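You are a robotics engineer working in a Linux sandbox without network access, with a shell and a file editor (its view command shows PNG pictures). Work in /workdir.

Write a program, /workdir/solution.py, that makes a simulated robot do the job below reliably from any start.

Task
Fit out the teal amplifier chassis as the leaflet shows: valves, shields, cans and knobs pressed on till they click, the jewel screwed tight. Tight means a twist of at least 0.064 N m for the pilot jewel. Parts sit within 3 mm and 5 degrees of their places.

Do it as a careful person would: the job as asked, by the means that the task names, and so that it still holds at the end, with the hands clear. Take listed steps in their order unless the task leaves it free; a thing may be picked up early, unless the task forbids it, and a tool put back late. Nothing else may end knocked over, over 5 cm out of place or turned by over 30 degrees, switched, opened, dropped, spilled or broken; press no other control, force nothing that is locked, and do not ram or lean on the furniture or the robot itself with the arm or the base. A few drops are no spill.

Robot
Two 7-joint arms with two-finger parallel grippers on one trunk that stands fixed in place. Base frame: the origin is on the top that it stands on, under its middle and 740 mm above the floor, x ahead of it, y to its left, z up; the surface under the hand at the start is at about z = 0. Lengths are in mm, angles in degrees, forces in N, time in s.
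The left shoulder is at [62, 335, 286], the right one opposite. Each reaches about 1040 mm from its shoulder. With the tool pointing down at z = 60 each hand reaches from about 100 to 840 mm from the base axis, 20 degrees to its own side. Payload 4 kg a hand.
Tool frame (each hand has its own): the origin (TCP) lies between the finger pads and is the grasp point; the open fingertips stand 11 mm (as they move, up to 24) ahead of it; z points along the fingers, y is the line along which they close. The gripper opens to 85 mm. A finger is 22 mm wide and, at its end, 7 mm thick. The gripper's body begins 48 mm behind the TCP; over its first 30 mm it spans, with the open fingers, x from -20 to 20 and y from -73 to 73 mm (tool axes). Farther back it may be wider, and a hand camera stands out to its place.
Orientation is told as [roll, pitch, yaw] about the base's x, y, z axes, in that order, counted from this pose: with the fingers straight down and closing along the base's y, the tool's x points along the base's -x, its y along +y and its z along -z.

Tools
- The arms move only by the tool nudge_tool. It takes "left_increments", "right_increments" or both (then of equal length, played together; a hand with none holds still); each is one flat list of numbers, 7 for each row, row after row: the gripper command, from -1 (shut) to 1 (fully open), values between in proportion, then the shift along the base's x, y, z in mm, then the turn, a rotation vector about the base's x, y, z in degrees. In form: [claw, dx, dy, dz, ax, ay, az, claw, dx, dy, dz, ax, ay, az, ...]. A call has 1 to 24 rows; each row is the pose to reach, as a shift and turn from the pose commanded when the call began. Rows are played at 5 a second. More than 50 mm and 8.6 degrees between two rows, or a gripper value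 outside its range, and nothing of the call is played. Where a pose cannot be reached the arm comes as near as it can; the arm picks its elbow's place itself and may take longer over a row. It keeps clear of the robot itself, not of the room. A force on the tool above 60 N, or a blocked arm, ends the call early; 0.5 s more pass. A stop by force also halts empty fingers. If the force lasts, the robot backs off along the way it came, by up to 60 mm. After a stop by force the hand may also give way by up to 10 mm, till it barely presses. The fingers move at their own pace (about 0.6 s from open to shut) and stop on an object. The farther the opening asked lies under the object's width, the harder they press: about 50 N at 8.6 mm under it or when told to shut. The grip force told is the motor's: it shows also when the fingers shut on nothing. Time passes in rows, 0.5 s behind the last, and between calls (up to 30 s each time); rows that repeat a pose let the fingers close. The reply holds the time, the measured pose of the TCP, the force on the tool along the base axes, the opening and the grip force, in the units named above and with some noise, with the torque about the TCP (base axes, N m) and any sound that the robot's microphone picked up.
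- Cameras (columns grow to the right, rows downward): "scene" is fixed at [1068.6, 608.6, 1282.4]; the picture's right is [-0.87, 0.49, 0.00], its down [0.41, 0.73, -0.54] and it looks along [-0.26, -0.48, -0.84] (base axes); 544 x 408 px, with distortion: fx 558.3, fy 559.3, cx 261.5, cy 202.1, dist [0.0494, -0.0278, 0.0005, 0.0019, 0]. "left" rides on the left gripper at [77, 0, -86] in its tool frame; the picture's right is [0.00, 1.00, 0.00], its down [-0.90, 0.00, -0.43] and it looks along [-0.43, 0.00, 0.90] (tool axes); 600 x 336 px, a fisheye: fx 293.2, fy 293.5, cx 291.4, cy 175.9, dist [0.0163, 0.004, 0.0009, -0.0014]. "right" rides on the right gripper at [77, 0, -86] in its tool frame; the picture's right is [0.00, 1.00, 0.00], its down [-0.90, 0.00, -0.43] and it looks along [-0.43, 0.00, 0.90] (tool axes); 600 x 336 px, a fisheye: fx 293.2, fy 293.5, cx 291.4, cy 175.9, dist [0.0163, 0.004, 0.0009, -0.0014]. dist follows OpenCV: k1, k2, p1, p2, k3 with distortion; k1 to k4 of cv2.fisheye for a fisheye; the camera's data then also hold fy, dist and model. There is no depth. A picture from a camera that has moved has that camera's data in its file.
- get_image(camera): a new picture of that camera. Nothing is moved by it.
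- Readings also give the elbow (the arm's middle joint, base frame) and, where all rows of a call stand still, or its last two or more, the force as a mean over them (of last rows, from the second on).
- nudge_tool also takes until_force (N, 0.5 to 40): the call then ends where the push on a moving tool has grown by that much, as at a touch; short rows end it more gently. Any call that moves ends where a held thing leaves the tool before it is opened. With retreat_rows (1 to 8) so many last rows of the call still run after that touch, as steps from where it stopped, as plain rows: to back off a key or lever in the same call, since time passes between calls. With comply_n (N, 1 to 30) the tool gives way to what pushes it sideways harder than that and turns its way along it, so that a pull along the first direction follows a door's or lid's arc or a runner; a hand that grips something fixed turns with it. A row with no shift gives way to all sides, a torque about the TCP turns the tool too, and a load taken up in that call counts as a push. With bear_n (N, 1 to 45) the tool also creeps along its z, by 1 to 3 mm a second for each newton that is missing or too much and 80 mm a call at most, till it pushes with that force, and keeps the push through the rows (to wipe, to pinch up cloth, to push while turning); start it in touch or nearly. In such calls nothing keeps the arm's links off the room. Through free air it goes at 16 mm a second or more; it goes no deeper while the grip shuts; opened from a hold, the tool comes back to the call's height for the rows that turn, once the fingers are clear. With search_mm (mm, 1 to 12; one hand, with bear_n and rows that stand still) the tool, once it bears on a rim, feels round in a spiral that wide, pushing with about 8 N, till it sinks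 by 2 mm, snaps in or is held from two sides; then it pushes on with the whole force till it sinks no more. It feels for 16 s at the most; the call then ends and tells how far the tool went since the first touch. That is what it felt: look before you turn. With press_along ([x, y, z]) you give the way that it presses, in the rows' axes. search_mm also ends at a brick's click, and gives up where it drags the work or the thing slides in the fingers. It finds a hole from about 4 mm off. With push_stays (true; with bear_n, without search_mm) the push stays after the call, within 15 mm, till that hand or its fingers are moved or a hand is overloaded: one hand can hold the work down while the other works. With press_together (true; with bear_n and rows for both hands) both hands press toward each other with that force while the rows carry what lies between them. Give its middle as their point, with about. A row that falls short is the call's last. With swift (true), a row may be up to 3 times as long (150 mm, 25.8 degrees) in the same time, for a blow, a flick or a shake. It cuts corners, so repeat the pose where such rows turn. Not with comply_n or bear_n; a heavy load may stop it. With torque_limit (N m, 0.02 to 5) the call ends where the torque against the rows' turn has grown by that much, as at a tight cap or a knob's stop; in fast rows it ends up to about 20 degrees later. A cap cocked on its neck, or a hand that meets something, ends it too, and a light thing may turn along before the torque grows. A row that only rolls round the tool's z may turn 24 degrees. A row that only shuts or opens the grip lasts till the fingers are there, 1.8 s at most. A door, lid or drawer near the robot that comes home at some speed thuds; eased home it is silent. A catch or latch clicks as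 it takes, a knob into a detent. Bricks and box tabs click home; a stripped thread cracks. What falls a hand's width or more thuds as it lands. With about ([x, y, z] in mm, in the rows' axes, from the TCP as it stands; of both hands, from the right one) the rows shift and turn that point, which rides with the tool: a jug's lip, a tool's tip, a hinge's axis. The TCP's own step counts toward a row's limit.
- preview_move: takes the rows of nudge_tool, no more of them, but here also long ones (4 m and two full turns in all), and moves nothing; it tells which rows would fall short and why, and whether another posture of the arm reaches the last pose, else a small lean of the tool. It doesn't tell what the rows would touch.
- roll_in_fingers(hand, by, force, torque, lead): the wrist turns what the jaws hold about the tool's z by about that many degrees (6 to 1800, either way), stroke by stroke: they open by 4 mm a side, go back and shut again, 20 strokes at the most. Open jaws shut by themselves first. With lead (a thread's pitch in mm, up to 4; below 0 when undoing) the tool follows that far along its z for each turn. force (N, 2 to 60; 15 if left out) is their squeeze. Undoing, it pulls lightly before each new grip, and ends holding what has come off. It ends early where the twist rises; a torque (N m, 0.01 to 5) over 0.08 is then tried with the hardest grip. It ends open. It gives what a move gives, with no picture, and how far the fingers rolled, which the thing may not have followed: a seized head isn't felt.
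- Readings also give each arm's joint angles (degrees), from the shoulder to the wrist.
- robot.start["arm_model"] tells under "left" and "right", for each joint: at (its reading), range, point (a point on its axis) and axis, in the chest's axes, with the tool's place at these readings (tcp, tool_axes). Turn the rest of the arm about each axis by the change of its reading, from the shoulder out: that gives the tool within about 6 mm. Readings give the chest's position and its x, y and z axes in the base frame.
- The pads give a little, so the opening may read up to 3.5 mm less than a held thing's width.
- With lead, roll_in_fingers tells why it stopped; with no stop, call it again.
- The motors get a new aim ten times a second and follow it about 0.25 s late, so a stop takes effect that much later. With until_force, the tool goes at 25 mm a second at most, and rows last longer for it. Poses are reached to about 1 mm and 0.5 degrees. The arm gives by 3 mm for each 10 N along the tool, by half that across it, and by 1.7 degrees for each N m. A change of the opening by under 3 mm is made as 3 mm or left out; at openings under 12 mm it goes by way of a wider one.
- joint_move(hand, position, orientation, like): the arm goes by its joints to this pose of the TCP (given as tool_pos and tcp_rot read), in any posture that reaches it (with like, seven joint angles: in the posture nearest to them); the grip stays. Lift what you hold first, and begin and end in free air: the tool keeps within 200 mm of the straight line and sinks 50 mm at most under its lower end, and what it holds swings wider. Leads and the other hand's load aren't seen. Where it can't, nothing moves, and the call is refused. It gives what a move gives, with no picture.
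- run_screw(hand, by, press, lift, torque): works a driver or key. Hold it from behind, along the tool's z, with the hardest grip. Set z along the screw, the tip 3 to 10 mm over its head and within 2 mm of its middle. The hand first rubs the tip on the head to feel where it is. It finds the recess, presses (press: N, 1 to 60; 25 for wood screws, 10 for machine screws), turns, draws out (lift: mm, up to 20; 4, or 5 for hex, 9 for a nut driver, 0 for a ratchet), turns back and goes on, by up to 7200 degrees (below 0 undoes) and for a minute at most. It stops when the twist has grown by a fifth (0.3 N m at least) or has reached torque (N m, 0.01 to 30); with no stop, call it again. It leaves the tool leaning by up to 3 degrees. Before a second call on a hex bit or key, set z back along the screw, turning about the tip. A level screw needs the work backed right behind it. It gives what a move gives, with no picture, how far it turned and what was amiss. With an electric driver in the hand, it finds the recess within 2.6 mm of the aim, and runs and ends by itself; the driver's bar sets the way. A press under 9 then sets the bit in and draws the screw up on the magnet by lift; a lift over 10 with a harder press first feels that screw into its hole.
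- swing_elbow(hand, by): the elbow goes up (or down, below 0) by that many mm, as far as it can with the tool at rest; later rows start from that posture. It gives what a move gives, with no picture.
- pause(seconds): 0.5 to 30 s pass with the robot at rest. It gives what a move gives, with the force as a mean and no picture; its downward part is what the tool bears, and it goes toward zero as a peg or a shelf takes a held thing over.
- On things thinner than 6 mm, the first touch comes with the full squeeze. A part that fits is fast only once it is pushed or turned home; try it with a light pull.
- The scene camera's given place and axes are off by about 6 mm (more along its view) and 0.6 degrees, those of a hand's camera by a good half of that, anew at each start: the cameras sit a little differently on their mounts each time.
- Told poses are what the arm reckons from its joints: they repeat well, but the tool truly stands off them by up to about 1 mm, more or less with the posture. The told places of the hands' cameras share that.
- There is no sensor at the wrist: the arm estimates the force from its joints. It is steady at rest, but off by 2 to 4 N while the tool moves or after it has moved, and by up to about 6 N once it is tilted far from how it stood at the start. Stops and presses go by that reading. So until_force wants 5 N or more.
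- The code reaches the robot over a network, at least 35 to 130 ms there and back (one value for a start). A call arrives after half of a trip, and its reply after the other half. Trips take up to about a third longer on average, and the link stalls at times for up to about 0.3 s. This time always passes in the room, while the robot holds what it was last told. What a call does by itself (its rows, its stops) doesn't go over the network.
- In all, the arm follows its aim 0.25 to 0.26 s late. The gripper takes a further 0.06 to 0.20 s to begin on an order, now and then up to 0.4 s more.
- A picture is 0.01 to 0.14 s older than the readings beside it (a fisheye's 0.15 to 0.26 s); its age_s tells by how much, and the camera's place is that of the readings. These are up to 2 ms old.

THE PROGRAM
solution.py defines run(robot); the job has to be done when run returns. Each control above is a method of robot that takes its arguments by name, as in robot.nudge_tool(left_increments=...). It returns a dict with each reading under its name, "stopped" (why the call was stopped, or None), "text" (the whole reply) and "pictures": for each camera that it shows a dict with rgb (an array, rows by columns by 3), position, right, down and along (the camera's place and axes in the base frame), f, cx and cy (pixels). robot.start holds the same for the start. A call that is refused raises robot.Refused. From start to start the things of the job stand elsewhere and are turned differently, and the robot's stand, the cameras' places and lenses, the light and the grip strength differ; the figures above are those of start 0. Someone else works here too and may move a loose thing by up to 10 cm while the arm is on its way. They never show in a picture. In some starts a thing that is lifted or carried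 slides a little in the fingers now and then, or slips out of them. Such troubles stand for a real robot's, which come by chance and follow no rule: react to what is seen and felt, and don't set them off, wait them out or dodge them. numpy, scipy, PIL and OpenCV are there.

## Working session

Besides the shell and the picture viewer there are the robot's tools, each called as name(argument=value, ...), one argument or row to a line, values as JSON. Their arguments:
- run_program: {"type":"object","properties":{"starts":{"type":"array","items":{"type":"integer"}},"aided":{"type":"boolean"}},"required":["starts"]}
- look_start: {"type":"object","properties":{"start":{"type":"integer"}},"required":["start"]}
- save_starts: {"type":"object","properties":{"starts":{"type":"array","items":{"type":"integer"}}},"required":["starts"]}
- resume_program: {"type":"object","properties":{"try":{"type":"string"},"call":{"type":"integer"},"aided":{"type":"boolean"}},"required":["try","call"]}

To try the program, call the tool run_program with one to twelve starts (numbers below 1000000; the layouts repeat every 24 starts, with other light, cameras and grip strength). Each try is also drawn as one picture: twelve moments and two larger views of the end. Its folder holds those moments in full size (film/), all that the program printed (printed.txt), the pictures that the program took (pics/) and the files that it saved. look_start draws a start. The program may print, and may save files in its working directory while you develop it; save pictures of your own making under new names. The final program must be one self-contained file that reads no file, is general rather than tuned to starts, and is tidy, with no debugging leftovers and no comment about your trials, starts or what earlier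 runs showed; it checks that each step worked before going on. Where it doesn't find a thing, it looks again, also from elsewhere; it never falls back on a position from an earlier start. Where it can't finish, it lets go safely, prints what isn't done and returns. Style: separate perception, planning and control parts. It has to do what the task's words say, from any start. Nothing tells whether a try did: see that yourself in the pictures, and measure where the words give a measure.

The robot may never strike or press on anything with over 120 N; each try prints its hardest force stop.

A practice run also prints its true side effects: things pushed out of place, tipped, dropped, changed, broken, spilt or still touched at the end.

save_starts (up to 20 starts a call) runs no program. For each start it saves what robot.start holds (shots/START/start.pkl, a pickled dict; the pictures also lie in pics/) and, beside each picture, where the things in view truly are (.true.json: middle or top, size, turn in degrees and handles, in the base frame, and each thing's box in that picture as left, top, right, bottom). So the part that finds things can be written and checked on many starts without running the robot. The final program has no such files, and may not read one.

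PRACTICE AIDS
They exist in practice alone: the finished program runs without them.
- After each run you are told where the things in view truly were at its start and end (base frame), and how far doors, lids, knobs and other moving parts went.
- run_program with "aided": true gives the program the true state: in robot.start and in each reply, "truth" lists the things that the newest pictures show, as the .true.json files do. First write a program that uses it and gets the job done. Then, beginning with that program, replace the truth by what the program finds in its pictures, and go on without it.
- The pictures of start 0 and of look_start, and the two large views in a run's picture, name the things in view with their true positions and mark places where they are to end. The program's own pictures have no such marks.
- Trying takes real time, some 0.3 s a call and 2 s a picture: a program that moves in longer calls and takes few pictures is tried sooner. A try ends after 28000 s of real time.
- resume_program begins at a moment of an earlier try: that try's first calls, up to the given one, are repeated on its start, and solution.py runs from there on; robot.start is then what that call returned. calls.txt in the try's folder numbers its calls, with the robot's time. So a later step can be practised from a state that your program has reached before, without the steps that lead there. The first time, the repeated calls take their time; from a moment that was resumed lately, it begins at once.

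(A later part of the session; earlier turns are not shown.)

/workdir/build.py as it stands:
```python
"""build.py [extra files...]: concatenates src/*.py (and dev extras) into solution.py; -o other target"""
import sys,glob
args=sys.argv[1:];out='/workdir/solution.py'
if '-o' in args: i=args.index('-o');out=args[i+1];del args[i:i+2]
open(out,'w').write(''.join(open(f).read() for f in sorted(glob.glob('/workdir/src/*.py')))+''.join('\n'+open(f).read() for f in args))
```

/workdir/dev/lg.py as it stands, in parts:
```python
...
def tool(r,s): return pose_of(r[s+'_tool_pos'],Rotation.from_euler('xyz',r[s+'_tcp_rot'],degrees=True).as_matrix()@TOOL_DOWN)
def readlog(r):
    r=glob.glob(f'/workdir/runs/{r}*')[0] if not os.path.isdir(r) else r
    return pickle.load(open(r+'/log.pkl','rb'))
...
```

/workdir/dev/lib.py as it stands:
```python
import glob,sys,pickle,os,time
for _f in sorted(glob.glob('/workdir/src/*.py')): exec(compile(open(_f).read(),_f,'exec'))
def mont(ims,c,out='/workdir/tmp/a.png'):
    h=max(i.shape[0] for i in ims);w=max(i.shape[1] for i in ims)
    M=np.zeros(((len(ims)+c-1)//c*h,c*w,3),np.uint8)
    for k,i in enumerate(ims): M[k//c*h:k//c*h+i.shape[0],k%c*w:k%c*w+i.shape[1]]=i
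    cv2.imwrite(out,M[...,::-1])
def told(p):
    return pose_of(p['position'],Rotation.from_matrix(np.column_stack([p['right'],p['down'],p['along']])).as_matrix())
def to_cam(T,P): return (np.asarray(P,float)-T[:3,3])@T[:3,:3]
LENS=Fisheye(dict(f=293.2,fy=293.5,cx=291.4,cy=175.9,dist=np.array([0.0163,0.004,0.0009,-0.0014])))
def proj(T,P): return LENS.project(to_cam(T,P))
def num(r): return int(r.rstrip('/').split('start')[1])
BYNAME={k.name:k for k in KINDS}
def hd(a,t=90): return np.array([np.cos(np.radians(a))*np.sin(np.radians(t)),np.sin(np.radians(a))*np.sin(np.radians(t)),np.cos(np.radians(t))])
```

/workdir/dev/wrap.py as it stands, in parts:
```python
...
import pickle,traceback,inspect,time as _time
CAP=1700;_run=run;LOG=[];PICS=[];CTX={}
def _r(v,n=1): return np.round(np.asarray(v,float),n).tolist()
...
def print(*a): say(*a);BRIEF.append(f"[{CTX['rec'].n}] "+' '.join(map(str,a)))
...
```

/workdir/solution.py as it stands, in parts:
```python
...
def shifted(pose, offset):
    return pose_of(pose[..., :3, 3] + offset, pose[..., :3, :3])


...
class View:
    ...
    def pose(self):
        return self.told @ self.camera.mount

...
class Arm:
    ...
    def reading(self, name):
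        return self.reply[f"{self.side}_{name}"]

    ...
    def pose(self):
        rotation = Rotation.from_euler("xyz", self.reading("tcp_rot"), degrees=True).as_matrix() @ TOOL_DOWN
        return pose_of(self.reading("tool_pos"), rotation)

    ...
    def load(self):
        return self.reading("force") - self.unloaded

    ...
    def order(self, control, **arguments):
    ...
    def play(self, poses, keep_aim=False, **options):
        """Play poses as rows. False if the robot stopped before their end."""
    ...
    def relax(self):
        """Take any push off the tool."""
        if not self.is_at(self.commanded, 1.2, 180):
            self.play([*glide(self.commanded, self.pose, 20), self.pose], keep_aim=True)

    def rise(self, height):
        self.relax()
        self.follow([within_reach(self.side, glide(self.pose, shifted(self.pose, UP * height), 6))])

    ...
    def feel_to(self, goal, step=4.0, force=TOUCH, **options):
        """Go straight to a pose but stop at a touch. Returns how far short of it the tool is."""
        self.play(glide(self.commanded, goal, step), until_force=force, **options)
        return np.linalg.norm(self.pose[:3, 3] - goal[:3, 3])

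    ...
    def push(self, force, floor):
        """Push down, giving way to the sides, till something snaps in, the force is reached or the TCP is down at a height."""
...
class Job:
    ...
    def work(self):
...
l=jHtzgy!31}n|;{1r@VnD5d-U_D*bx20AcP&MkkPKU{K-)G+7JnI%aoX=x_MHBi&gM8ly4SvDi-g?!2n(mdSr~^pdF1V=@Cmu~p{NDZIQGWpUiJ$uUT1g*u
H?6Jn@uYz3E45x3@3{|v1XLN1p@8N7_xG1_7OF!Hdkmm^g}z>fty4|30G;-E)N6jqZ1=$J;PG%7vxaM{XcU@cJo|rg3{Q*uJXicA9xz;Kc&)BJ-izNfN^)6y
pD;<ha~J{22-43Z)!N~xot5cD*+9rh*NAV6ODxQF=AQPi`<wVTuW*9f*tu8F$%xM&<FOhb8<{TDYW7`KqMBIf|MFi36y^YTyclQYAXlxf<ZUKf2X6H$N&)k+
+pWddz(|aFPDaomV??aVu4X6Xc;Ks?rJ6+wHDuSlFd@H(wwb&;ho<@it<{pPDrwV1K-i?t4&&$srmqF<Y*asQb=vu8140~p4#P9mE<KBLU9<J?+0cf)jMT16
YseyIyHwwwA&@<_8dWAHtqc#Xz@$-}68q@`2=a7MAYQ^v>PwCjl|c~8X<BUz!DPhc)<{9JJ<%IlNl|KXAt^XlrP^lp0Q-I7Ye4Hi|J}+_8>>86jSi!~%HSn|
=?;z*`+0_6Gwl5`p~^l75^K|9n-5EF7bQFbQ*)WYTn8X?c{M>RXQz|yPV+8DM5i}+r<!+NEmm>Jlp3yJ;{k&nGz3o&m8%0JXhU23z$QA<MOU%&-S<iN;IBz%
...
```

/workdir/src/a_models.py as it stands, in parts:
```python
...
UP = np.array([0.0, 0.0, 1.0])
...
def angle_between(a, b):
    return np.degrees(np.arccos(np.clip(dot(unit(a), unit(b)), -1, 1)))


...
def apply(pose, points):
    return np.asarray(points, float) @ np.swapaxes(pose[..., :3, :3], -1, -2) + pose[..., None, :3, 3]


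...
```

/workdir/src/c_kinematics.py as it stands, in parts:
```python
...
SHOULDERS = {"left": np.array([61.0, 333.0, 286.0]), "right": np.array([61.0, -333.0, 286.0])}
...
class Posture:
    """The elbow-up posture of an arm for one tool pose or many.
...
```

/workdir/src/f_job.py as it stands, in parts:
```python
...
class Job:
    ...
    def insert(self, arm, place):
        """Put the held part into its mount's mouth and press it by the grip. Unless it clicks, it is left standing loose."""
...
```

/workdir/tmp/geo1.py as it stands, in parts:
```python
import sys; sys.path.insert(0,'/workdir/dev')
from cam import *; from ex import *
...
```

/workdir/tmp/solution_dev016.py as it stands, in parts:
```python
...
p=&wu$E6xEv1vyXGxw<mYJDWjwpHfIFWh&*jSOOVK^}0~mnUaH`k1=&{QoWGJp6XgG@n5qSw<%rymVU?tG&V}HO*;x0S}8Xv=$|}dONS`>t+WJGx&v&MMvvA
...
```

View /workdir/runs/048_start135/film.png

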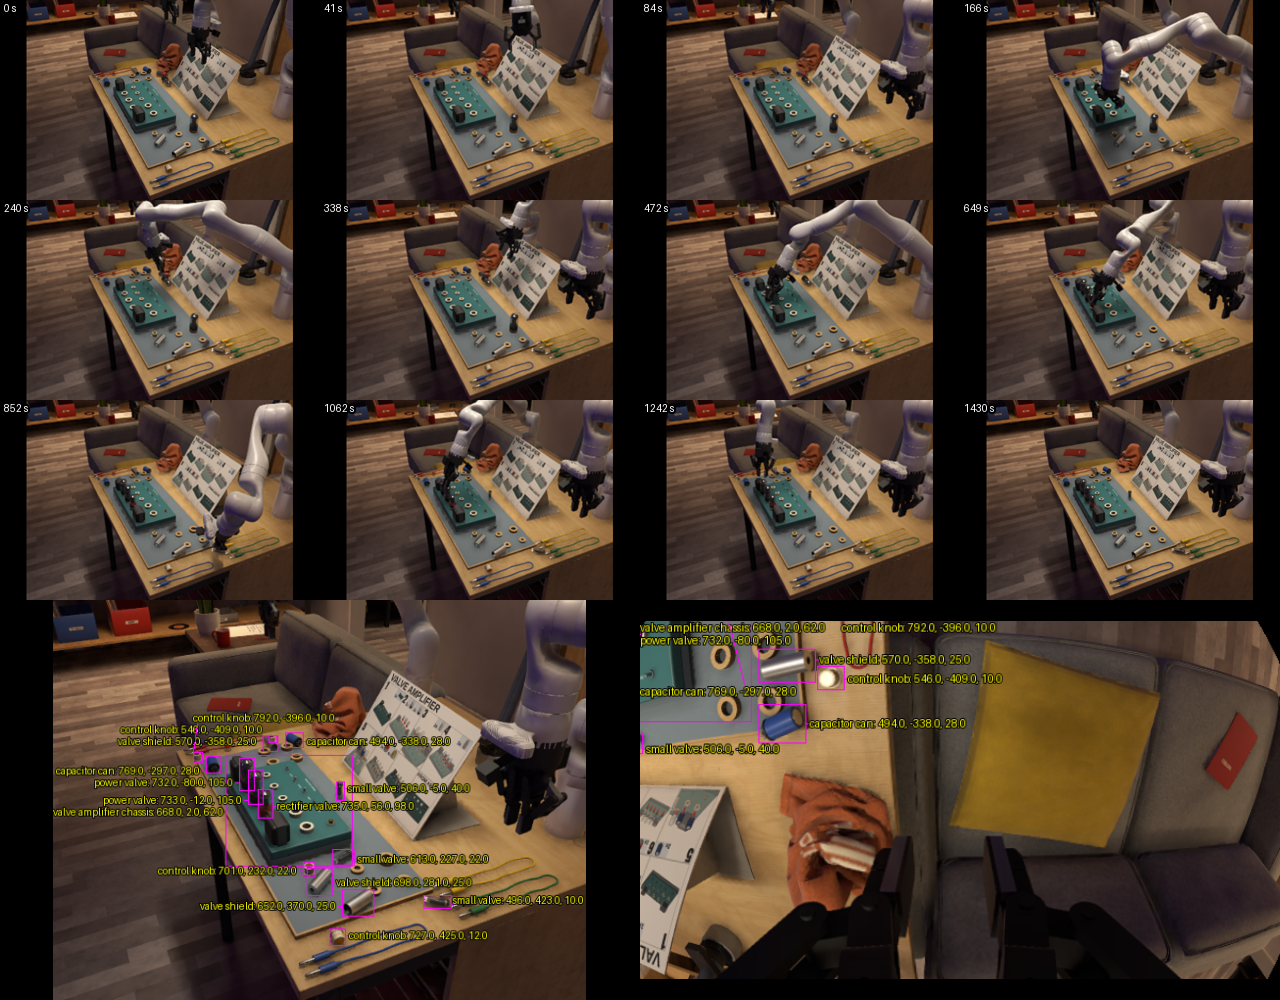

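```bash
cd /workdir && cat dev/x_state.py dev/x_press.py | head -80; awk '{printf "%s:%s%s ", $1, int($2), ($4=="nudge_tool"?"":substr($4,1,3))} END{print ""}' runs/048_start135/calls.txt | cut -c1-100; ls runs/046_start102 runs/047_start111
```

```text
import pickle,os,glob
def _state(robot):
    k=int(os.getcwd().split('start')[-1].split('_')[0]);D=pickle.load(open(f'/workdir/runs/033_start{k}/log.pkl','rb'));e=D['log'][{77:463,81:442,74:562}[k]-1]
    prev=[q for q in D['log'] if 'pic' not in q and q['n']<e['n']][-1]['r'];robot.start.update({k:v for k,v in {**D['start'],**prev}.items() if k not in robot.start})
    J=Job(robot);b=J.bench;b.chassis,b.board,b.scenery=e['chassis'],e['board'],e['scenery'];BY={k.name:k for k in KINDS}
    b.loose=[Body(BY[k],*q) for k,*q in e['loose']];b.fitted=[p for k,xy in e['fitted'] for st in LEAFLET_STEPS for p in st if p.kind.name==k and p.xy==xy]
    arm=J.arms[e['side']];arm.camera.mount=e['mount'];arm.held=Body(BY[e['held'][0]],*e['held'][1:3]);arm.opening=0
    place=min((p for st in LEAFLET_STEPS for p in st if p.kind is arm.held.kind),key=lambda p:np.linalg.norm(b.seat(p).centre[:2]-arm.foot[:2]))
    return J,arm,place
def run(robot):
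    J,arm,place=_state(robot);CTX['place']=place;b=J.bench
    def attempt(f,*a):
        try: f(*a);print('ok',f.__name__)
        except Setback as e:
            print('SETBACK',f.__name__,e);_flush()
    attempt(J.insert,arm,place);print(place in b.fitted)
    for p in [q for q in b.fitted if q.kind is not SMALL_VALVE or not any(r.kind is SHIELD and r.xy==q.xy for r in b.fitted)]:
        b.fitted.remove(p);part=b.seat(p);b.loose.append(part);CTX['place']=p;attempt(J.fasten,p,part)
        if p not in b.fitted: b.fitted.append(p);b.loose.remove(part)
    for p in (b.fitted[-1],LEAFLET_STEPS[0][2]):
        b.fitted.remove(p);part=b.seat(p);b.loose.append(part);CTX['place']=p
        m=J.planner.move_for(part,p)
        if m: attempt(J.pick,m)
        if any(a.held for a in J.arms.values()): attempt(J.recover)
        q=J.next_place();print(q.kind.name,q.xy,b.part_in(q) is not None);attempt(J.advance,q)
1:1swi 2:7 3:9 4:10 5:15 6:17 7:17get 8:20 9:20get 10:22 11:23get 12:25 13:25get 14:28 15:28get 16:3
runs/046_start102:
calls.txt
film.png
log.pkl
printed.txt
solution.py
trace.txt

runs/047_start111:
calls.txt
film.png
printed.txt
solution.py
```

```bash
cd /workdir && awk '$1>=400{printf "%s:%s%s ", $1, int($2), ($4=="nudge_tool"?"":substr($4,1,3))} END{print ""}' runs/048_start135/calls.txt | cut -c1-4200
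```

```text
400:736 401:742 402:744swi 403:748 404:748get 405:751 406:751get 407:757 408:762 409:764swi 410:765 411:765get 412:772 413:776 414:777 415:783 416:784swi 417:784get 418:787 419:789 420:790 421:794 422:796swi 423:798 424:798get 425:801 426:802swi 427:803get 428:804 429:805 430:806 431:807 432:808 433:810 434:811 435:812 436:813 437:814 438:815 439:816 440:818 441:819 442:832 443:834 444:838 445:838get 446:842 447:842get 448:845 449:845get 450:852 451:855 452:857swi 453:857get 454:860 455:862 456:863 457:866 458:866get 459:867 460:870 461:871 462:872 463:880 464:886 465:887 466:887get 467:889 468:891swi 469:893 470:893get 471:896 472:896get 473:901 474:904 475:906swi 476:908 477:910swi 478:910get 479:913 480:915 481:916 482:921 483:923 484:923get 485:926 486:926get 487:928 488:929 489:930 490:931 491:932 492:933 493:934 494:936 495:937 496:938 497:939 498:940 499:941 500:943 501:944 502:945 503:946 504:947 505:949 506:952 507:953swi 508:953get 509:955 510:956 511:959 512:960 513:962 514:963 515:964 516:965 517:966 518:968 519:969 520:970 521:972 522:973 523:974 524:976 525:979 526:979get 527:980 528:982 529:985 530:986 531:988 532:989 533:990 534:991 535:992 536:993 537:995 538:996 539:997 540:999 541:1000 542:1002 543:1007 544:1008get 545:1010 546:1011get 547:1014 548:1014get 549:1016 550:1020 551:1020get 552:1023 553:1025 554:1029 555:1034 556:1037 557:1037get 558:1038 559:1039swi 560:1042 561:1043 562:1045 563:1048 564:1048get 565:1049 566:1050 567:1054 568:1055 569:1056 570:1057 571:1059 572:1060 573:1062 574:1063 575:1064 576:1066 577:1066 578:1067 579:1069 580:1072 581:1072get 582:1073 583:1074 584:1078 585:1079 586:1080 587:1081 588:1082 589:1084 590:1085 591:1086 592:1087 593:1089 594:1090 595:1096 596:1101 597:1102swi 598:1103 599:1103get 600:1105 601:1106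 602:1109 603:1110 604:1112 605:1113 606:1114 607:1115 608:1117 609:1118 610:1119 611:1120 612:1122 613:1123 614:1125 615:1125get 616:1126 617:1127 618:1131 619:1132 620:1133 621:1134 622:1136 623:1137 624:1138 625:1139 626:1140 627:1141 628:1143 629:1144 630:1149 631:1155 632:1155get 633:1156 634:1157 635:1161 636:1162 637:1163 638:1165 639:1166 640:1167 641:1168 642:1170 643:1171 644:1173 645:1174 646:1179 647:1184 648:1184get 649:1187 650:1187get 651:1190 652:1190get 653:1192 654:1197 655:1199 656:1199get 657:1203 658:1204 659:1207 660:1208 661:1209 662:1210 663:1212 664:1215 665:1215get 666:1216 667:1218 668:1221 669:1222 670:1224 671:1225 672:1226 673:1227 674:1229 675:1230 676:1231 677:1233 678:1234 679:1235 680:1236 681:1238 682:1240 683:1240get 684:1242 685:1243 686:1246 687:1248 688:1249 689:1250 690:1251 691:1252 692:1254 693:1255 694:1256 695:1258 696:1259 697:1260 698:1262 699:1268 700:1273 701:1274 702:1274get 703:1280 704:1284 705:1284get 706:1288 707:1288get 708:1290 709:1296 710:1296get 711:1299 712:1300 713:1302 714:1304 715:1305 716:1306 717:1308 718:1311 719:1311get 720:1312 721:1313 722:1317 723:1318 724:1319 725:1320 726:1322 727:1323 728:1325 729:1326 730:1328 731:1329 732:1332 733:1332 734:1333 735:1335 736:1337 737:1337get 738:1338 739:1340 740:1343 741:1344 742:1346 743:1347 744:1348 745:1349 746:1350 747:1351 748:1353 749:1354 750:1356 751:1357 752:1363 753:1366 754:1366get 755:1369 756:1371swi 757:1371get 758:1374 759:1374get 760:1376 761:1379 762:1379get 763:1382 764:1384 765:1386 766:1388 767:1389 768:1390 769:1392 770:1397 771:1399swi 772:1401 773:1401get 774:1403 775:1404 776:1408 777:1409 778:1410 779:1411 780:1412 781:1414 782:1415 783:1417 784:1418 785:1419 786:1421 787:1421 788:1423 789:1424 790:1430 
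```

```bash
cd /workdir && cat > dev/x_look.py <<'E'
CAP=130
_run0=_run
def _run(robot):
    s=robot.start
    print(s['text'][:1500]);print([(t['name'],_r(t['centre']),t.get('tilt')) for t in s.get('truth',[]) if 'valve' in t['name']])
    if 'arm_model' not in s: s['arm_model']=pickle.load(open('/workdir/shots/15/start.pkl','rb'))['arm_model']
    J=Job(robot)
    for a in J.arms.values():
        if a.pose[2,3]<250: a.opening=a.reading('width');a.rise(120)
    J.work()
E
sed -i 's/_print(.\\n..join(BRIEF)\[-500:\])/_print("\\n".join(BRIEF)[-TAIL:])/; s/^CAP=1700;/CAP=1700;TAIL=500;/' dev/wrap.py && grep -n TAIL dev/wrap.py | cut -c1-100; ls shots/15; python3 build.py dev/wrap.py dev/x_look.py && python3 -m py_compile solution.py
```

```text
3:CAP=1700;TAIL=500;_run=run;LOG=[];PICS=[];CTX={}
75:    _print("\n".join(BRIEF)[-TAIL:])
pics
start.pkl
```

resume_program(
  try="048_start135",
  call=576,
  aided=true,
)

```text
start 135: the program ran to its end; ended at 1328 s after 130 calls; force stops 0; side effects: va power1 is still touched; picture: runs/049_start135/film.png
truly, at the start (base frame, mm): valve amplifier chassis middle [666.0, 1.0, 62.0], turned -91.0 degrees; small valve middle [496.0, 423.0, 10.0], turned 50.0 degrees; small valve middle [612.0, 226.0, 22.0], turned 107.0 degrees; small valve middle [532.0, 381.0, 22.0], turned 124.0 degrees; valve shield middle [697.0, 280.0, 25.0], turned -56.0 degrees; valve shield middle [651.0, 369.0, 25.0], turned -73.0 degrees; valve shield middle [569.0, -358.0, 25.0], turned 3.0 degrees; power valve middle [438.0, -180.0, 18.0], turned 177.0 degrees; power valve middle [525.0, 270.0, 60.0], turned -90.0 degrees; rectifier valve middle [424.0, -274.0, 16.0], turned -138.0 degrees; capacitor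 can middle [768.0, -297.0, 28.0], turned -7.0 degrees; capacitor can middle [493.0, -338.0, 28.0], turned 14.0 degrees; control knob middle [546.0, -409.0, 10.0], turned 43.0 degrees; control knob middle [792.0, -396.0, 10.0], turned 21.0 degrees; control knob middle [700.0, 232.0, 22.0], turned -66.0 degrees; control knob middle [727.0, 425.0, 12.0], turned 180.0 degrees
truly, at the end (base frame, mm): valve amplifier chassis middle [667.0, 1.0, 62.0], turned -91.0 degrees; small valve middle [496.0, 423.0, 10.0], turned 50.0 degrees; small valve middle [613.0, 226.0, 22.0], turned 107.0 degrees; small valve middle [506.0, -5.0, 40.0], turned -13.0 degrees; valve shield middle [698.0, 280.0, 25.0], turned -56.0 degrees; valve shield middle [652.0, 369.0, 25.0], turned -73.0 degrees; valve shield middle [569.0, -358.0, 25.0], turned 3.0 degrees; power valve middle [731.0, -80.0, 105.0], turned -160.0 degrees; power valve middle [734.0, -12.0, 105.0], turned 156.0 degrees; rectifier valve middle [734.0, 56.0, 98.0], turned -143.0 degrees; capacitor can middle [769.0, -297.0, 28.0], turned -7.0 degrees; capacitor can middle [493.0, -338.0, 28.0], turned 14.0 degrees; control knob middle [546.0, -409.0, 10.0], turned 43.0 degrees; control knob middle [792.0, -396.0, 10.0], turned 21.0 degrees; control knob middle [701.0, 232.0, 22.0], turned -66.0 degrees; control knob middle [727.0, 425.0, 12.0], turned 180.0 degrees
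.0, 1.0, 62.0], 0), ('small valve', [496.0, 423.0, 10.0], 90), ('small valve', [612.0, 226.0, 22.0], 90), ('small valve', [505.0, -5.0, 40.0], 0), ('valve shield', [698.0, 280.0, 25.0], 90), ('valve shield', [652.0, 369.0, 25.0], 90), ('valve shield', [569.0, -358.0, 25.0], 90), ('power valve', [731.0, -80.0, 105.0], 0), ('power valve', [733.0, -12.0, 105.0], 0), ('rectifier valve', [734.0, 56.0, 98.0], 0)]
[120] power valve: the part did not click
[130] CAP
[130] cpu 23 calls 130 pics 39 MB 262
```

```bash
cd /workdir && cut -c1-700 runs/049_start135/trace.txt | head -40; cd dev; python3 lg.py 049 88 130 | cut -c1-220
```

```text
[0 t1066] time: 1066.0
left_tool_pos: [479.2, 560.4, 310.2]
left_tcp_rot: [0.0, 0.0, 179.6]
left_force: [0.5, 1.6, -0.3]
left_ft_torque: [-0.4, 0.14, -0.05]
left_width: 31.5
left_gripper_force: 0.1
left_joint angles: [-19.8, 23.6, 14.5, 76.3, -5.9, 80.8, 34.4]
left_elbow: [218.0, 393.1, 671.1]
right_tool_pos: [734.0, -12.2, 174.6]
right_tcp_rot: [0.3, -25.8, -0.1]
right_force: [-2.8, -1.8, 3.7]
right_ft_torque: [0.22, -0.19, -0.09]
right_width: 19.9
right_gripper_force: 0.7
right_joint angles: [28.8, 51.0, -3.6, 57.2, 20.0, 50.7, 139.6]
right_elbow: [349.0, -177.0, 551.0]
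right joints allow a turn about the tool's z of: [350.0, -40.0]
chest position: [0.1, -0.1, 285.7]
chest axes: [[1.0, 0.0, 0.0001], [0.0, 1.0, 0.0], [-0.0001, 0.0, 1.0]]
stops so far: 4
stopped in row 3 (right hand): the arm was blocked; the commanded pose is now the measured one
[0 t1066] [('valve amplifier chassis', [667.0, 1.0, 62.0], 0), ('small valve', [496.0, 423.0, 10.0], 90), ('small valve', [612.0, 226.0, 22.0], 90), ('small valve', [505.0, -5.0, 40.0], 0), ('valve shield', [698.0, 280.0, 25.0], 90), ('valve shield', [652.0, 369.0, 25.0], 90), ('valve shield', [569.0, -358.0, 25.0], 90), ('power valve', [731.0, -80.0, 105.0], 0), ('power valve', [733.0, -12.0, 105.0], 0), ('rectifier valve', [734.0, 56.0, 98.0], 0)]
[56 t1178]   survey 16 0
[86 t1250] chassis [666.2, 2.0] -91.0 49 16
[86 t1250]   FASTEN rectifier valve (-56, 66) top 137
[88 t1260]   refit True [0.0, 0.1] -91.0
[101 t1279]   pushes 1 158.5@4/3
[102 t1280]   FASTEN power valve (12, 66) top 151
[106 t1292]   refit True [0.1, 0.1] -91.0
[119 t1312]   pushes 1 174.3@5/2
[120 t1312] power valve: the part did not click
[120 t1312]   RECOVER [('right', 'stopped in row 1 (right hand): the held thing left the tool; the commanded pose is now the measured one', '')]
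[122 t1315]   FASTEN power valve (12, 66) top 151
[124 t1318]   refit True [0.1, 0.0] -91.0
[130 t1328] CAP
[130 t1328] cpu 23 calls 130 pics 39 MB 262
88 l PIC fasten>press_top>come_over
89 l come_over t1261 [736.3, 54.1, 181.8] [0, 16, 150] rows 2 miss [-0.3, -0.8, 0.2] 0.2 model [674, -3, 63, 9] J [16, 54, -14, 47, 10, 64, 4] F [0, 1, 0] w 85.1  
90 l come_over t1263 [736.3, 54.2, 181.8] [0, 16, 150] rows 2 miss [0.0, 0.1, 0.0] 0.0 model [673, -3, 63, 10] J [16, 54, -14, 47, 10, 64, 4] F [0, 1, 0] w 19.2  
91 l press_top t1267 [737.0, 54.9, 158.3] [0, 16, 150] rows 17 miss [0.4, 0.0, 8.7] 0.4 model [666, -3, 59, 10] J [16, 55, -14, 49, 10, 61, 4] F [-1, 0, 2] w 19.2 {'until_force': 8.0} stopped in row 17 (left hand): the f
92 l press_top t1268 [737.0, 55.0, 158.1] [0, 16, 150] rows 3 miss [0.0, 0.1, 4.0] 0.2 model [669, -3, 60, 10] J [16, 55, -14, 49, 10, 61, 4] F [-2, 1, 5] w 19.2  
93 l press_top t1269 [737.1, 55.0, 157.9] [0, 16, 150] rows 3 miss [0.1, 0.0, 4.0] 0.1 model [668, -3, 60, 10] J [16, 55, -14, 49, 10, 61, 4] F [-4, 2, 10] w 19.6  
94 l press_top t1270 [737.3, 54.9, 157.9] [0, 16, 150] rows 3 miss [0.5, -0.2, 4.2] 0.1 model [667, -3, 60, 10] J [16, 55, -14, 49, 10, 60, 4] F [-6, 2, 14] w 19.9  
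95 l press_top t1272 [737.2, 54.8, 157.8] [0, 16, 150] rows 3 miss [0.8, -0.3, 4.1] 0.3 model [666, -3, 59, 10] J [16, 55, -14, 50, 10, 60, 4] F [-6, 3, 19] w 20.3  
96 l press_top t1273 [737.0, 54.6, 157.5] [0, 17, 150] rows 3 miss [0.8, -0.4, 3.9] 0.2 model [665, -3, 59, 10] J [16, 55, -14, 50, 10, 59, 4] F [-7, 4, 23] w 20.7  
97 l press_top t1274 [736.7, 54.7, 157.7] [0, 17, 150] rows 3 miss [0.8, -0.3, 4.4] 0.5 model [663, -3, 58, 10] J [16, 54, -13, 52, 10, 58, 4] F [-5, 3, 27] w 19.2  
98 l press_top t1275 [736.7, 54.7, 157.7] [0, 17, 150] rows 3 miss [0.6, -0.2, 4.2] 0.1 model [661, -3, 57, 10] J [16, 54, -13, 52, 10, 58, 4] F [-7, 4, 31] w 19.2  
99 l press_top t1276 [736.6, 54.7, 157.7] [0, 17, 150] rows 3 miss [1.0, -0.5, 4.2] 0.3 model [660, -3, 57, 10] J [16, 54, -13, 52, 10, 58, 4] F [-7, 4, 35] w 19.2  
100 l press_top t1278 [736.1, 54.7, 157.8] [0, 18, 150] rows 3 miss [0.8, -0.5, 4.3] 0.4 model [658, -3, 56, 10] J [16, 54, -13, 53, 10, 56, 4] F [-6, 4, 39] w 19.2  
101 l press_top t1279 [735.7, 55.3, 158.5] [0, 18, 150] rows 3 miss [0.5, 0.2, 4.9] 0.2 model [656, -3, 55, 10] J [16, 54, -13, 53, 10, 57, 4] F [-3, 2, 4] w 17.7  stopped in row 3 (left hand): the arm was blocked; the c
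102 l press_top t1280 [736.0, 54.3, 184.8] [0, 18, 150] rows 4 miss [0.3, -1.0, -18.7] 0.1 model [671, -3, 63, 10] J [16, 52, -13, 50, 10, 60, 4] F [0, 0, -1] w 20.3  stopped in row 3 (left hand): the held thing left the
103 l travel t1285 [479.8, 559.7, 310.0] [0, 0, -180] rows 22 miss [-0.2, -0.3, 0.0] 0.1 model [582, 0, 80, 28] J [-32, 24, -4, 76, 2, 80, 27] F [0, 0, -1] w 20.3  
104 r travel t1290 [693.6, -96.4, 212.3] [10, -18, -30] rows 24 miss [0.3, -0.0, -0.1] 0.2 model [616, -10, 53, -123] J [23, 42, -2, 67, 12, 54, 122] F [-1, -2, 0] w 85.1  
105 r travel t1292 [732.0, -11.2, 194.9] [0, -24, 0] rows 7 miss [-0.3, -0.0, 0.3] 0.4 model [662, -14, 56, -144] J [27, 51, -7, 52, 21, 57, 141] F [-1, -1, -1] w 85.1  
106 r PIC fasten>press_top>come_over
107 r come_over t1294 [732.4, -11.5, 194.1] [0, -24, 0] rows 2 miss [-0.0, -0.2, -0.5] 0.3 model [662, -14, 56, -144] J [27, 51, -7, 52, 21, 57, 141] F [-1, -1, -1] w 85.1  
108 r come_over t1295 [732.3, -11.5, 194.1] [0, -24, 0] rows 2 miss [-0.1, 0.0, 0.0] 0.0 model [661, -14, 56, -144] J [27, 51, -7, 52, 21, 57, 141] F [-1, -1, -1] w 22.0  
109 r press_top t1299 [732.0, -10.6, 174.6] [0, -24, 0] rows 16 miss [-0.4, 0.7, 12.0] 0.2 model [653, -15, 52, -142] J [27, 52, -7, 54, 21, 54, 140] F [0, -1, 2] w 22.0 {'until_force': 8.0} stopped in row 15 (right hand
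110 r press_top t1300 [732.0, -10.3, 174.3] [0, -24, 0] rows 3 miss [0.0, 0.3, 3.9] 0.5 model [654, -15, 53, -143] J [28, 52, -7, 54, 22, 54, 140] F [-1, -2, 6] w 22.0  
111 r press_top t1301 [732.1, -10.2, 174.2] [0, -24, 0] rows 3 miss [0.1, 0.1, 4.1] 0.1 model [655, -15, 53, -142] J [28, 52, -7, 54, 22, 54, 140] F [-4, -2, 10] w 22.0  
112 r press_top t1302 [732.0, -10.2, 174.1] [0, -24, 0] rows 3 miss [-0.1, 0.0, 4.1] 0.2 model [655, -15, 53, -142] J [28, 52, -6, 55, 22, 54, 139] F [-4, -3, 14] w 22.0  
113 r press_top t1304 [732.6, -11.3, 173.6] [0, -25, 0] rows 3 miss [0.8, -0.9, 3.7] 0.3 model [654, -16, 53, -142] J [28, 52, -6, 55, 22, 54, 139] F [-6, -4, 18] w 22.4  
114 r press_top t1305 [732.9, -11.5, 173.5] [0, -25, 0] rows 3 miss [0.9, 0.3, 4.1] 0.2 model [652, -16, 52, -142] J [28, 52, -6, 55, 22, 53, 139] F [-6, -4, 22] w 22.8  
115 r press_top t1306 [733.4, -11.7, 173.5] [0, -25, 0] rows 3 miss [1.3, 0.4, 4.2] 0.4 model [651, -16, 52, -141] J [28, 52, -6, 56, 22, 53, 139] F [-7, -5, 27] w 23.6  
116 r press_top t1308 [733.0, -11.8, 173.8] [0, -26, 0] rows 3 miss [0.4, 0.5, 4.5] 0.8 model [649, -16, 51, -141] J [28, 51, -6, 57, 23, 51, 138] F [-5, -4, 31] w 22.0  
117 r press_top t1309 [733.0, -11.9, 173.7] [0, -26, 0] rows 3 miss [0.4, 0.2, 4.1] 0.1 model [646, -17, 50, -140] J [28, 51, -6, 57, 23, 51, 138] F [-6, -5, 34] w 22.0  
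118 r press_top t1310 [733.1, -12.0, 173.6] [0, -26, 0] rows 3 miss [0.8, 0.5, 4.1] 0.2 model [645, -17, 49, -140] J [28, 51, -6, 58, 23, 50, 138] F [-8, -5, 38] w 22.4  
119 r press_top t1312 [732.3, -11.9, 174.3] [0, -26, 0] rows 3 miss [0.3, 0.8, 4.9] 0.2 model [643, -17, 49, -140] J [28, 51, -6, 58, 23, 50, 137] F [-3, -2, 4] w 20.3  stopped in row 3 (right hand): the arm was blocked;
120 r press_top t1312 [732.5, -12.6, 181.7] [0, -26, 0] rows 4 miss [0.2, -0.7, -37.6] 0.1 model [657, -16, 56, -142] J [28, 50, -6, 58, 23, 51, 138] F [0, -2, 0] w 20.3  stopped in row 1 (right hand): the held thing lef
121 r clear_hand t1314 [732.7, -12.6, 181.7] [0, -26, 0] rows 2 miss [0.2, 0.0, 0.0] 0.1 model [646, -17, 50, -141] J [28, 50, -6, 58, 23, 51, 138] F [0, -2, 0] w 30.4  
122 r clear_hand t1315 [732.4, -12.0, 272.1] [0, -26, 0] rows 6 miss [-0.3, 0.6, 0.4] 0.1 model [676, -15, 63, -145] J [28, 48, -8, 47, 22, 64, 142] F [1, -2, 0] w 30.4  
123 r travel t1318 [732.5, -12.1, 194.2] [0, -24, 0] rows 9 miss [0.1, -0.8, -0.4] 0.2 model [662, -14, 56, -144] J [27, 51, -8, 53, 22, 57, 140] F [0, -1, 1] w 30.4  
124 r PIC fasten>press_top>come_over
125 r come_over t1319 [732.2, -10.7, 194.6] [0, -24, 0] rows 2 miss [-0.3, 0.7, 0.0] 0.4 model [662, -14, 56, -144] J [27, 52, -8, 52, 22, 58, 140] F [0, -1, 0] w 30.4  
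126 r come_over t1320 [732.1, -10.7, 194.6] [0, -24, 0] rows 2 miss [-0.1, 0.0, 0.0] 0.0 model [663, -15, 57, -143] J [27, 52, -8, 52, 22, 58, 140] F [0, -1, 0] w 22.4  
127 r press_top t1324 [732.9, -11.5, 174.3] [0, -24, 0] rows 17 miss [0.4, -0.1, 11.7] 0.3 model [653, -15, 52, -142] J [27, 52, -8, 55, 23, 54, 139] F [-1, -2, 1] w 22.4 {'until_force': 8.0} stopped in row 16 (right han
128 r press_top t1325 [733.0, -11.2, 174.1] [0, -24, 0] rows 3 miss [0.1, 0.3, 4.0] 0.5 model [654, -15, 53, -142] J [27, 52, -8, 55, 23, 54, 139] F [-1, -3, 4] w 22.4  
129 r press_top t1326 [733.2, -11.1, 174.0] [0, -25, 0] rows 3 miss [0.2, 0.1, 4.1] 0.2 model [652, -15, 52, -143] J [27, 52, -8, 55, 23, 53, 139] F [-2, -3, 8] w 22.4  
130 r press_top t1328 [733.4, -11.3, 173.9] [0, -25, 0] rows 3 miss [0.2, -0.2, 4.1] 0.2 model [651, -15, 52, -142] J [27, 52, -8, 56, 24, 53, 139] F [-3, -4, 12] w 22.4  
```

```bash
cd /workdir
cat > tmp/pt.py <<'E'
import sys;sys.path.insert(0,'/workdir/dev')
from lg import *
for r in sorted(glob.glob('/workdir/runs/04[0-9]_*')):
    if not os.path.exists(r+'/log.pkl'): continue
    L=readlog(r)['log'];i=0
    while i<len(L):
        if L[i]['stack'].endswith('press_top') and L[i-1]['stack'].endswith('come_over'):
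            s=L[i]['side'];j=i
            while j<len(L) and L[j]['stack'].endswith('press_top'): j+=1
            z0=L[i-1]['r'][s+'_tool_pos'][2]-22;T=tool(L[i-1]['r'],s);F0=L[i-1]['r'][s+'_force'][2]
            seq=[(e['r'][s+'_tool_pos'][2]-z0,e['r'][s+'_force'][2]-F0,'snap' in e['r']['text'],(e['r']['stopped'] or '')) for e in L[i:j-1]]
            tr=lambda e:sorted([t for t in e['r'].get('truth',[]) if 'chassis' not in t['name']],key=lambda t:np.linalg.norm(np.subtract(t['centre'],apply(T,[(0,0,24)])[0])[:2]))[:2]
            a,b=tr(L[i-1]),tr(L[j-1])
            if seq: print(r[-12:],L[i]['n'],f"lean {angle_between(T[:3,2],-UP):.0f} w{L[i]['r'][s+'_width']:.0f}",f"first {seq[0][0]:.1f} min {min(q[0] for q in seq):.1f} last {seq[-1][0]:.1f} Fmax {max(q[1] for q in seq):.0f}",'SNAP' if any(q[2] for q in seq) else '', 'BLOCK' if 'blocked' in seq[-1][3] else '',[(t['name'][:9],t['centre'][2]) for t in a[:1]],[t['centre'][2] for t in b[:1]])
            i=j
        i+=1
E
python3 tmp/pt.py | sed 's/np.float64//g'
```

```text
/040_start77 23 lean 8 w20 first -2.2 min -2.9 last -1.6 Fmax 45  BLOCK [('rectifier', 98.0)] [98.0]
/040_start77 42 lean 16 w22 first -1.0 min -1.6 last -0.4 Fmax 42  BLOCK [('power val', 105.0)] [105.0]
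/040_start77 59 lean 8 w22 first -1.0 min -6.2 last -2.1 Fmax 50  BLOCK [('power val', 105.0)] [105.0]
/040_start77 79 lean 0 w12 first 0.4 min -4.2 last -0.3 Fmax 51   [('small val', 86.0)] [85.0]
/040_start77 98 lean 0 w16 first 0.2 min -0.2 last -0.1 Fmax 48   [('small val', 86.0)] [86.0]
/040_start77 125 lean 8 w19 first -2.0 min -2.5 last -1.0 Fmax 44  BLOCK [('rectifier', 98.0)] [98.0]
/040_start77 161 lean 8 w19 first -1.8 min -2.5 last -1.5 Fmax 46  BLOCK [('rectifier', 98.0)] [98.0]
/041_start77 21 lean 8 w20 first -2.0 min -2.5 last -1.2 Fmax 45  BLOCK [('rectifier', 98.0)] [98.0]
/041_start77 40 lean 16 w23 first -0.4 min -1.0 last 0.4 Fmax 43  BLOCK [('power val', 105.0)] [105.0]
/041_start77 57 lean 8 w22 first 0.1 min -0.4 last 0.8 Fmax 48  BLOCK [('power val', 105.0)] [105.0]
/041_start77 75 lean 0 w12 first 0.5 min 0.0 last 1.4 Fmax 52   [('small val', 86.0)] [86.0]
/041_start77 92 lean 0 w12 first 0.9 min 0.0 last 3.1 Fmax 53   [('small val', 86.0)] [86.0]
/041_start77 112 lean 0 w16 first 0.2 min -0.3 last 0.5 Fmax 50  BLOCK [('small val', 86.0)] [86.0]
/041_start77 139 lean 0 w16 first -0.7 min -1.2 last -0.5 Fmax 53   [('small val', 86.0)] [86.0]
/041_start77 167 lean 8 w22 first 2.3 min -1.0 last 0.2 Fmax 49  BLOCK [('power val', 108.0)] [105.0]
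/042_start85 693 lean 0 w18 first 2.1 min 0.8 last 0.9 Fmax 40 SNAP  [('capacitor', 89.0)] [88.0]
/042_start88 160 lean 24 w19 first 2.4 min -3.5 last -2.3 Fmax 18 SNAP  [('rectifier', 102.0)] [98.0]
043_start101 450 lean 0 w12 first 1.3 min 0.0 last 1.0 Fmax 52   [('small val', 86.0)] [86.0]
043_start101 505 lean 0 w16 first -0.3 min -1.7 last -1.3 Fmax 39 SNAP  [('valve shi', 89.0)] [88.0]
/043_start91 802 lean 16 w19 first 0.8 min 0.1 last 1.3 Fmax 38  BLOCK [('capacitor', 89.0)] [89.0]
/043_start91 820 lean 16 w19 first 1.2 min 0.7 last 1.5 Fmax 35  BLOCK [('capacitor', 89.0)] [89.0]
/043_start92 508 lean 0 w16 first 0.9 min -0.5 last -0.3 Fmax 39 SNAP  [('small val', 86.0)] [88.0]
/043_start92 524 lean 0 w16 first 0.6 min 0.2 last 0.6 Fmax 54   [('small val', 86.0)] [86.0]
/043_start97 419 lean 0 w16 first 1.1 min -0.5 last -0.1 Fmax 33 SNAP  [('valve shi', 89.0)] [88.0]
046_start102 542 lean 0 w18 first 1.9 min 0.5 last 0.7 Fmax 24 SNAP  [('capacitor', 89.0)] [88.0]
046_start103 526 lean 0 w16 first 0.2 min -1.3 last -1.2 Fmax 33 SNAP  [('small val', 86.0)] [86.0]
046_start103 604 lean 0 w16 first 0.4 min -1.2 last -0.9 Fmax 36 SNAP  [('valve shi', 89.0)] [86.0]
046_start103 791 lean 0 w19 first 0.5 min -0.9 last -0.8 Fmax 31 SNAP  [('capacitor', 89.0)] [88.0]
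046_start109 602 lean 0 w19 first 1.5 min 0.3 last 0.4 Fmax 34 SNAP  [('capacitor', 89.0)] [88.0]
046_start115 453 lean 0 w16 first 1.1 min -0.4 last -0.1 Fmax 32 SNAP  [('valve shi', 89.0)] [88.0]
046_start122 624 lean 0 w12 first -9.3 min -9.3 last -9.3 Fmax -0   [('small val', 67.0)] [67.0]
046_start122 632 lean 0 w12 first -9.8 min -9.8 last -9.8 Fmax -1   [('small val', 67.0)] [67.0]
046_start122 707 lean 8 w16 first 1.5 min -0.4 last 0.2 Fmax 34 SNAP  [('valve shi', 89.0)] [86.0]
046_start124 570 lean 0 w19 first 1.4 min 0.0 last 0.2 Fmax 28 SNAP  [('capacitor', 89.0)] [88.0]
049_start135 91 lean 16 w19 first -1.5 min -2.3 last -1.3 Fmax 39  BLOCK [('rectifier', 98.0)] [98.0]
049_start135 109 lean 24 w22 first 2.5 min 1.4 last 2.2 Fmax 39  BLOCK [('power val', 105.0)] [105.0]
049_start135 127 lean 24 w22 first 1.7 min 1.4 last 1.4 Fmax 8   [('power val', 105.0)] [105.0]
```

```bash
cd /workdir && cat > tmp/bl.py <<'E'
import sys;sys.path.insert(0,'/workdir/dev')
from lg import *
rows=[]
for r in sorted(glob.glob('/workdir/runs/04[0-9]_*')):
    if not os.path.exists(r+'/log.pkl'): continue
    L=[e for e in readlog(r)['log'] if 'pic' not in e]
    for i,e in enumerate(L):
        if 'blocked' in (e['r']['stopped'] or '') and e['name']=='nudge_tool' and len(e['k'].get(e['side']+'_increments',[]))==21:
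            s=e['side'];j=i;d=np.zeros(3)
            while j>0 and L[j]['name']=='nudge_tool' and len(L[j]['k'].get(s+'_increments',[]))==21 and (j==i or not L[j]['r']['stopped']):
                d+=np.array(L[j]['k'][s+'_increments'][-6:-3]);j-=1
            p0=np.array(L[j]['r'][s+'_tool_pos']);p=L[i-1]['r'];T=tool(p,s)
            print(r[-8:],e['n'],e['stack'].split('>')[-1],'cmd',np.round(d).tolist(),'moved',np.round(p[s+'_tool_pos']-p0).tolist(),'F',np.round(p[s+'_force']).tolist(),'reach',int(Posture(s,T).reach),'lean',int(angle_between(T[:3,2],-UP)),'R',int(np.hypot(*(T[:2,3]-SHOULDERS[s][:2]))),(e['r']['stopped'])[11:16])
E
python3 tmp/bl.py | head -50; grep -n "capacitor\|pushes" runs/043_start91/trace.txt | tail -14 | cut -c1-260
```

```text
_start77 33 press_top cmd [-6.0, 4.0, -41.0] moved [0.0, 0.0, -1.0] F [-7.0, 5.0, 45.0] reach 652 lean 9 R 675 row 3
_start77 52 press_top cmd [-7.0, -3.0, -42.0] moved [-0.0, -0.0, -1.0] F [-6.0, -3.0, 40.0] reach 630 lean 17 R 686 row 3
_start77 72 press_top cmd [-6.0, -3.0, -47.0] moved [-1.0, 2.0, -5.0] F [-4.0, 0.0, 47.0] reach 645 lean 9 R 662 row 3
_start77 135 press_top cmd [-6.0, 3.0, -41.0] moved [-0.0, 0.0, -0.0] F [-8.0, 4.0, 44.0] reach 652 lean 9 R 675 row 3
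_start77 171 press_top cmd [-6.0, 2.0, -41.0] moved [1.0, 0.0, 0.0] F [-8.0, 6.0, 45.0] reach 655 lean 9 R 675 row 3
_start77 31 press_top cmd [-6.0, 3.0, -41.0] moved [0.0, 0.0, -0.0] F [-8.0, 5.0, 45.0] reach 652 lean 9 R 675 row 3
_start77 50 press_top cmd [-5.0, -2.0, -41.0] moved [1.0, 0.0, -1.0] F [-7.0, -3.0, 41.0] reach 629 lean 17 R 688 row 3
_start77 68 press_top cmd [-6.0, -3.0, -43.0] moved [-0.0, 1.0, -0.0] F [-7.0, -0.0, 47.0] reach 651 lean 9 R 663 row 3
_start77 123 press_top cmd [-9.0, -4.0, -42.0] moved [-0.0, -1.0, -0.0] F [-6.0, -2.0, 49.0] reach 642 lean 2 R 631 row 3
_start77 179 press_top cmd [-4.0, -2.0, -46.0] moved [2.0, 0.0, -3.0] F [-8.0, -2.0, 48.0] reach 650 lean 9 R 664 row 3
_start88 153 insert cmd [-8.0, -5.0, -50.0] moved [-0.0, -2.0, -12.0] F [-8.0, -5.0, 37.0] reach 604 lean 64 R 746 row 3
_start91 812 press_top cmd [-5.0, 2.0, -42.0] moved [2.0, -1.0, -1.0] F [-8.0, 4.0, 38.0] reach 660 lean 17 R 732 row 3
_start91 829 press_top cmd [-4.0, 1.0, -38.0] moved [2.0, -2.0, -0.0] F [-8.0, 3.0, 36.0] reach 661 lean 17 R 732 row 3
start135 101 press_top cmd [-7.0, 2.0, -42.0] moved [-1.0, -0.0, -0.0] F [-6.0, 4.0, 39.0] reach 657 lean 17 R 730 row 3
start135 119 press_top cmd [-5.0, -3.0, -42.0] moved [1.0, -1.0, -1.0] F [-8.0, -5.0, 38.0] reach 645 lean 26 R 744 row 3
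102:[677 t1359] PICK right capacitor can [457.0, -299.0, 21.0] err [-0.1, 0.8, -0.3] tilt 72/74 sure 3.4 lean 42 grip 30 merit 8.8 -> ('UP', [580.0, -145.0, 42.0])
103:[687 t1382] capacitor can: the part slipped out
106:[759 t1535] PICK left capacitor can [558.0, -154.0, 28.0] err [0.8, -0.3, -0.3] tilt 90/91 sure 3.6 lean 30 grip 60 merit 7.5 -> SEAT
110:[795 t1594]   pushes 3 [-71.8,-3.5,61.1]@15/5 [-71.8,-3.3,60.4]@28/4 [-72.2,-2.3,60.5]@43/6
111:[796 t1595]   FASTEN capacitor can (-72, -4) top 117
113:[812 t1621]   pushes 1 144.9@3/3
114:[813 t1623] capacitor can: the part did not click
116:[815 t1626]   FASTEN capacitor can (-72, -4) top 117
118:[829 t1647]   pushes 1 144.7@2/2
125:[881 t1749]   pushes 1 [-139.7,-65.1,62.9]@10/5
133:[1020 t2188]   pushes 2 [-49.6,-61.4,61.1]@9/6 [-49.5,-60.8,59.7]@33/6S
138:[1049 t2238]   pushes 3 [11.3,-62.0,71.8]@12/4 spiral[12.8,-61.6,61.5] [12.9,-61.2,60.0]@19/6S
143:[1082 t2299]   pushes 3 [73.7,-62.2,71.3]@11/3 spiral[74.0,-61.1,61.2] [73.8,-61.0,59.8]@21/9S
148:[1117 t2377]   pushes 3 [135.3,-61.6,71.7]@12/3 spiral[137.3,-62.8,61.3] [136.9,-62.5,59.4]@29/8S
```

```bash
cd /workdir && cat > dev/x_hard.py <<'E'
TAIL=4000
def _run(robot):
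    s=robot.start
    if 'arm_model' not in s: s['arm_model']=pickle.load(open('/workdir/shots/15/start.pkl','rb'))['arm_model']
    J=Job(robot);a=J.arms['right'];a.opening=22
    def show(tag): print(tag,_r(a.pose[:3,3]),_r(a.reading('tcp_rot'),0),'F',_r(a.reading('force'),0),'w',a.reading('width'),(a.reply['stopped'] or '')[:90],[l[:140] for l in a.reply['text'].splitlines() if not l.startswith(('left','right','chest','time','stop'))])
    show('start');home=a.pose
    a.play([a.pose]*2);show('rest')
    a.play([a.commanded]*10,bear_n=45,press_along=[0,0,-1]);show('bear45 a')
    a.play([shifted(home,UP*8)]*3);show('up')
    a.play([shifted(home,UP*8)]*3);show('up')
    a.feel_to(shifted(home,UP*-10),2);show('touch')
    a.play([a.commanded]*24,bear_n=45,press_along=[0,0,-1],push_stays=True);show('bear45 stays')
    a.order('pause',seconds=0.5);show('pause')
    a.play([shifted(home,UP*8)]*3);show('up')
    a.play([shifted(home,UP*8)]*3);show('up')
    a.feel_to(shifted(home,UP*-10),2);show('touch')
    a.push(32,0);show('push32')
    c=a.commanded;print('dev',_r(c[:3,3]-a.pose[:3,3]))
    a.play([shifted(c,(-3,-1,-20))],keep_aim=True);show('quick1')
    a.relax();show('relax')
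    a.push(32,0);show('push32')
    c=a.commanded
    a.play([shifted(c,(-3,-1,-20)),shifted(c,(-3,-1,-20)),c],keep_aim=True);show('quick2')
    a.relax();show('relax')
    a.opening=30;a.rise(60);a.rise(60)
E
python3 build.py dev/wrap.py dev/x_hard.py && python3 -m py_compile solution.py
```

```text
(no output)
```

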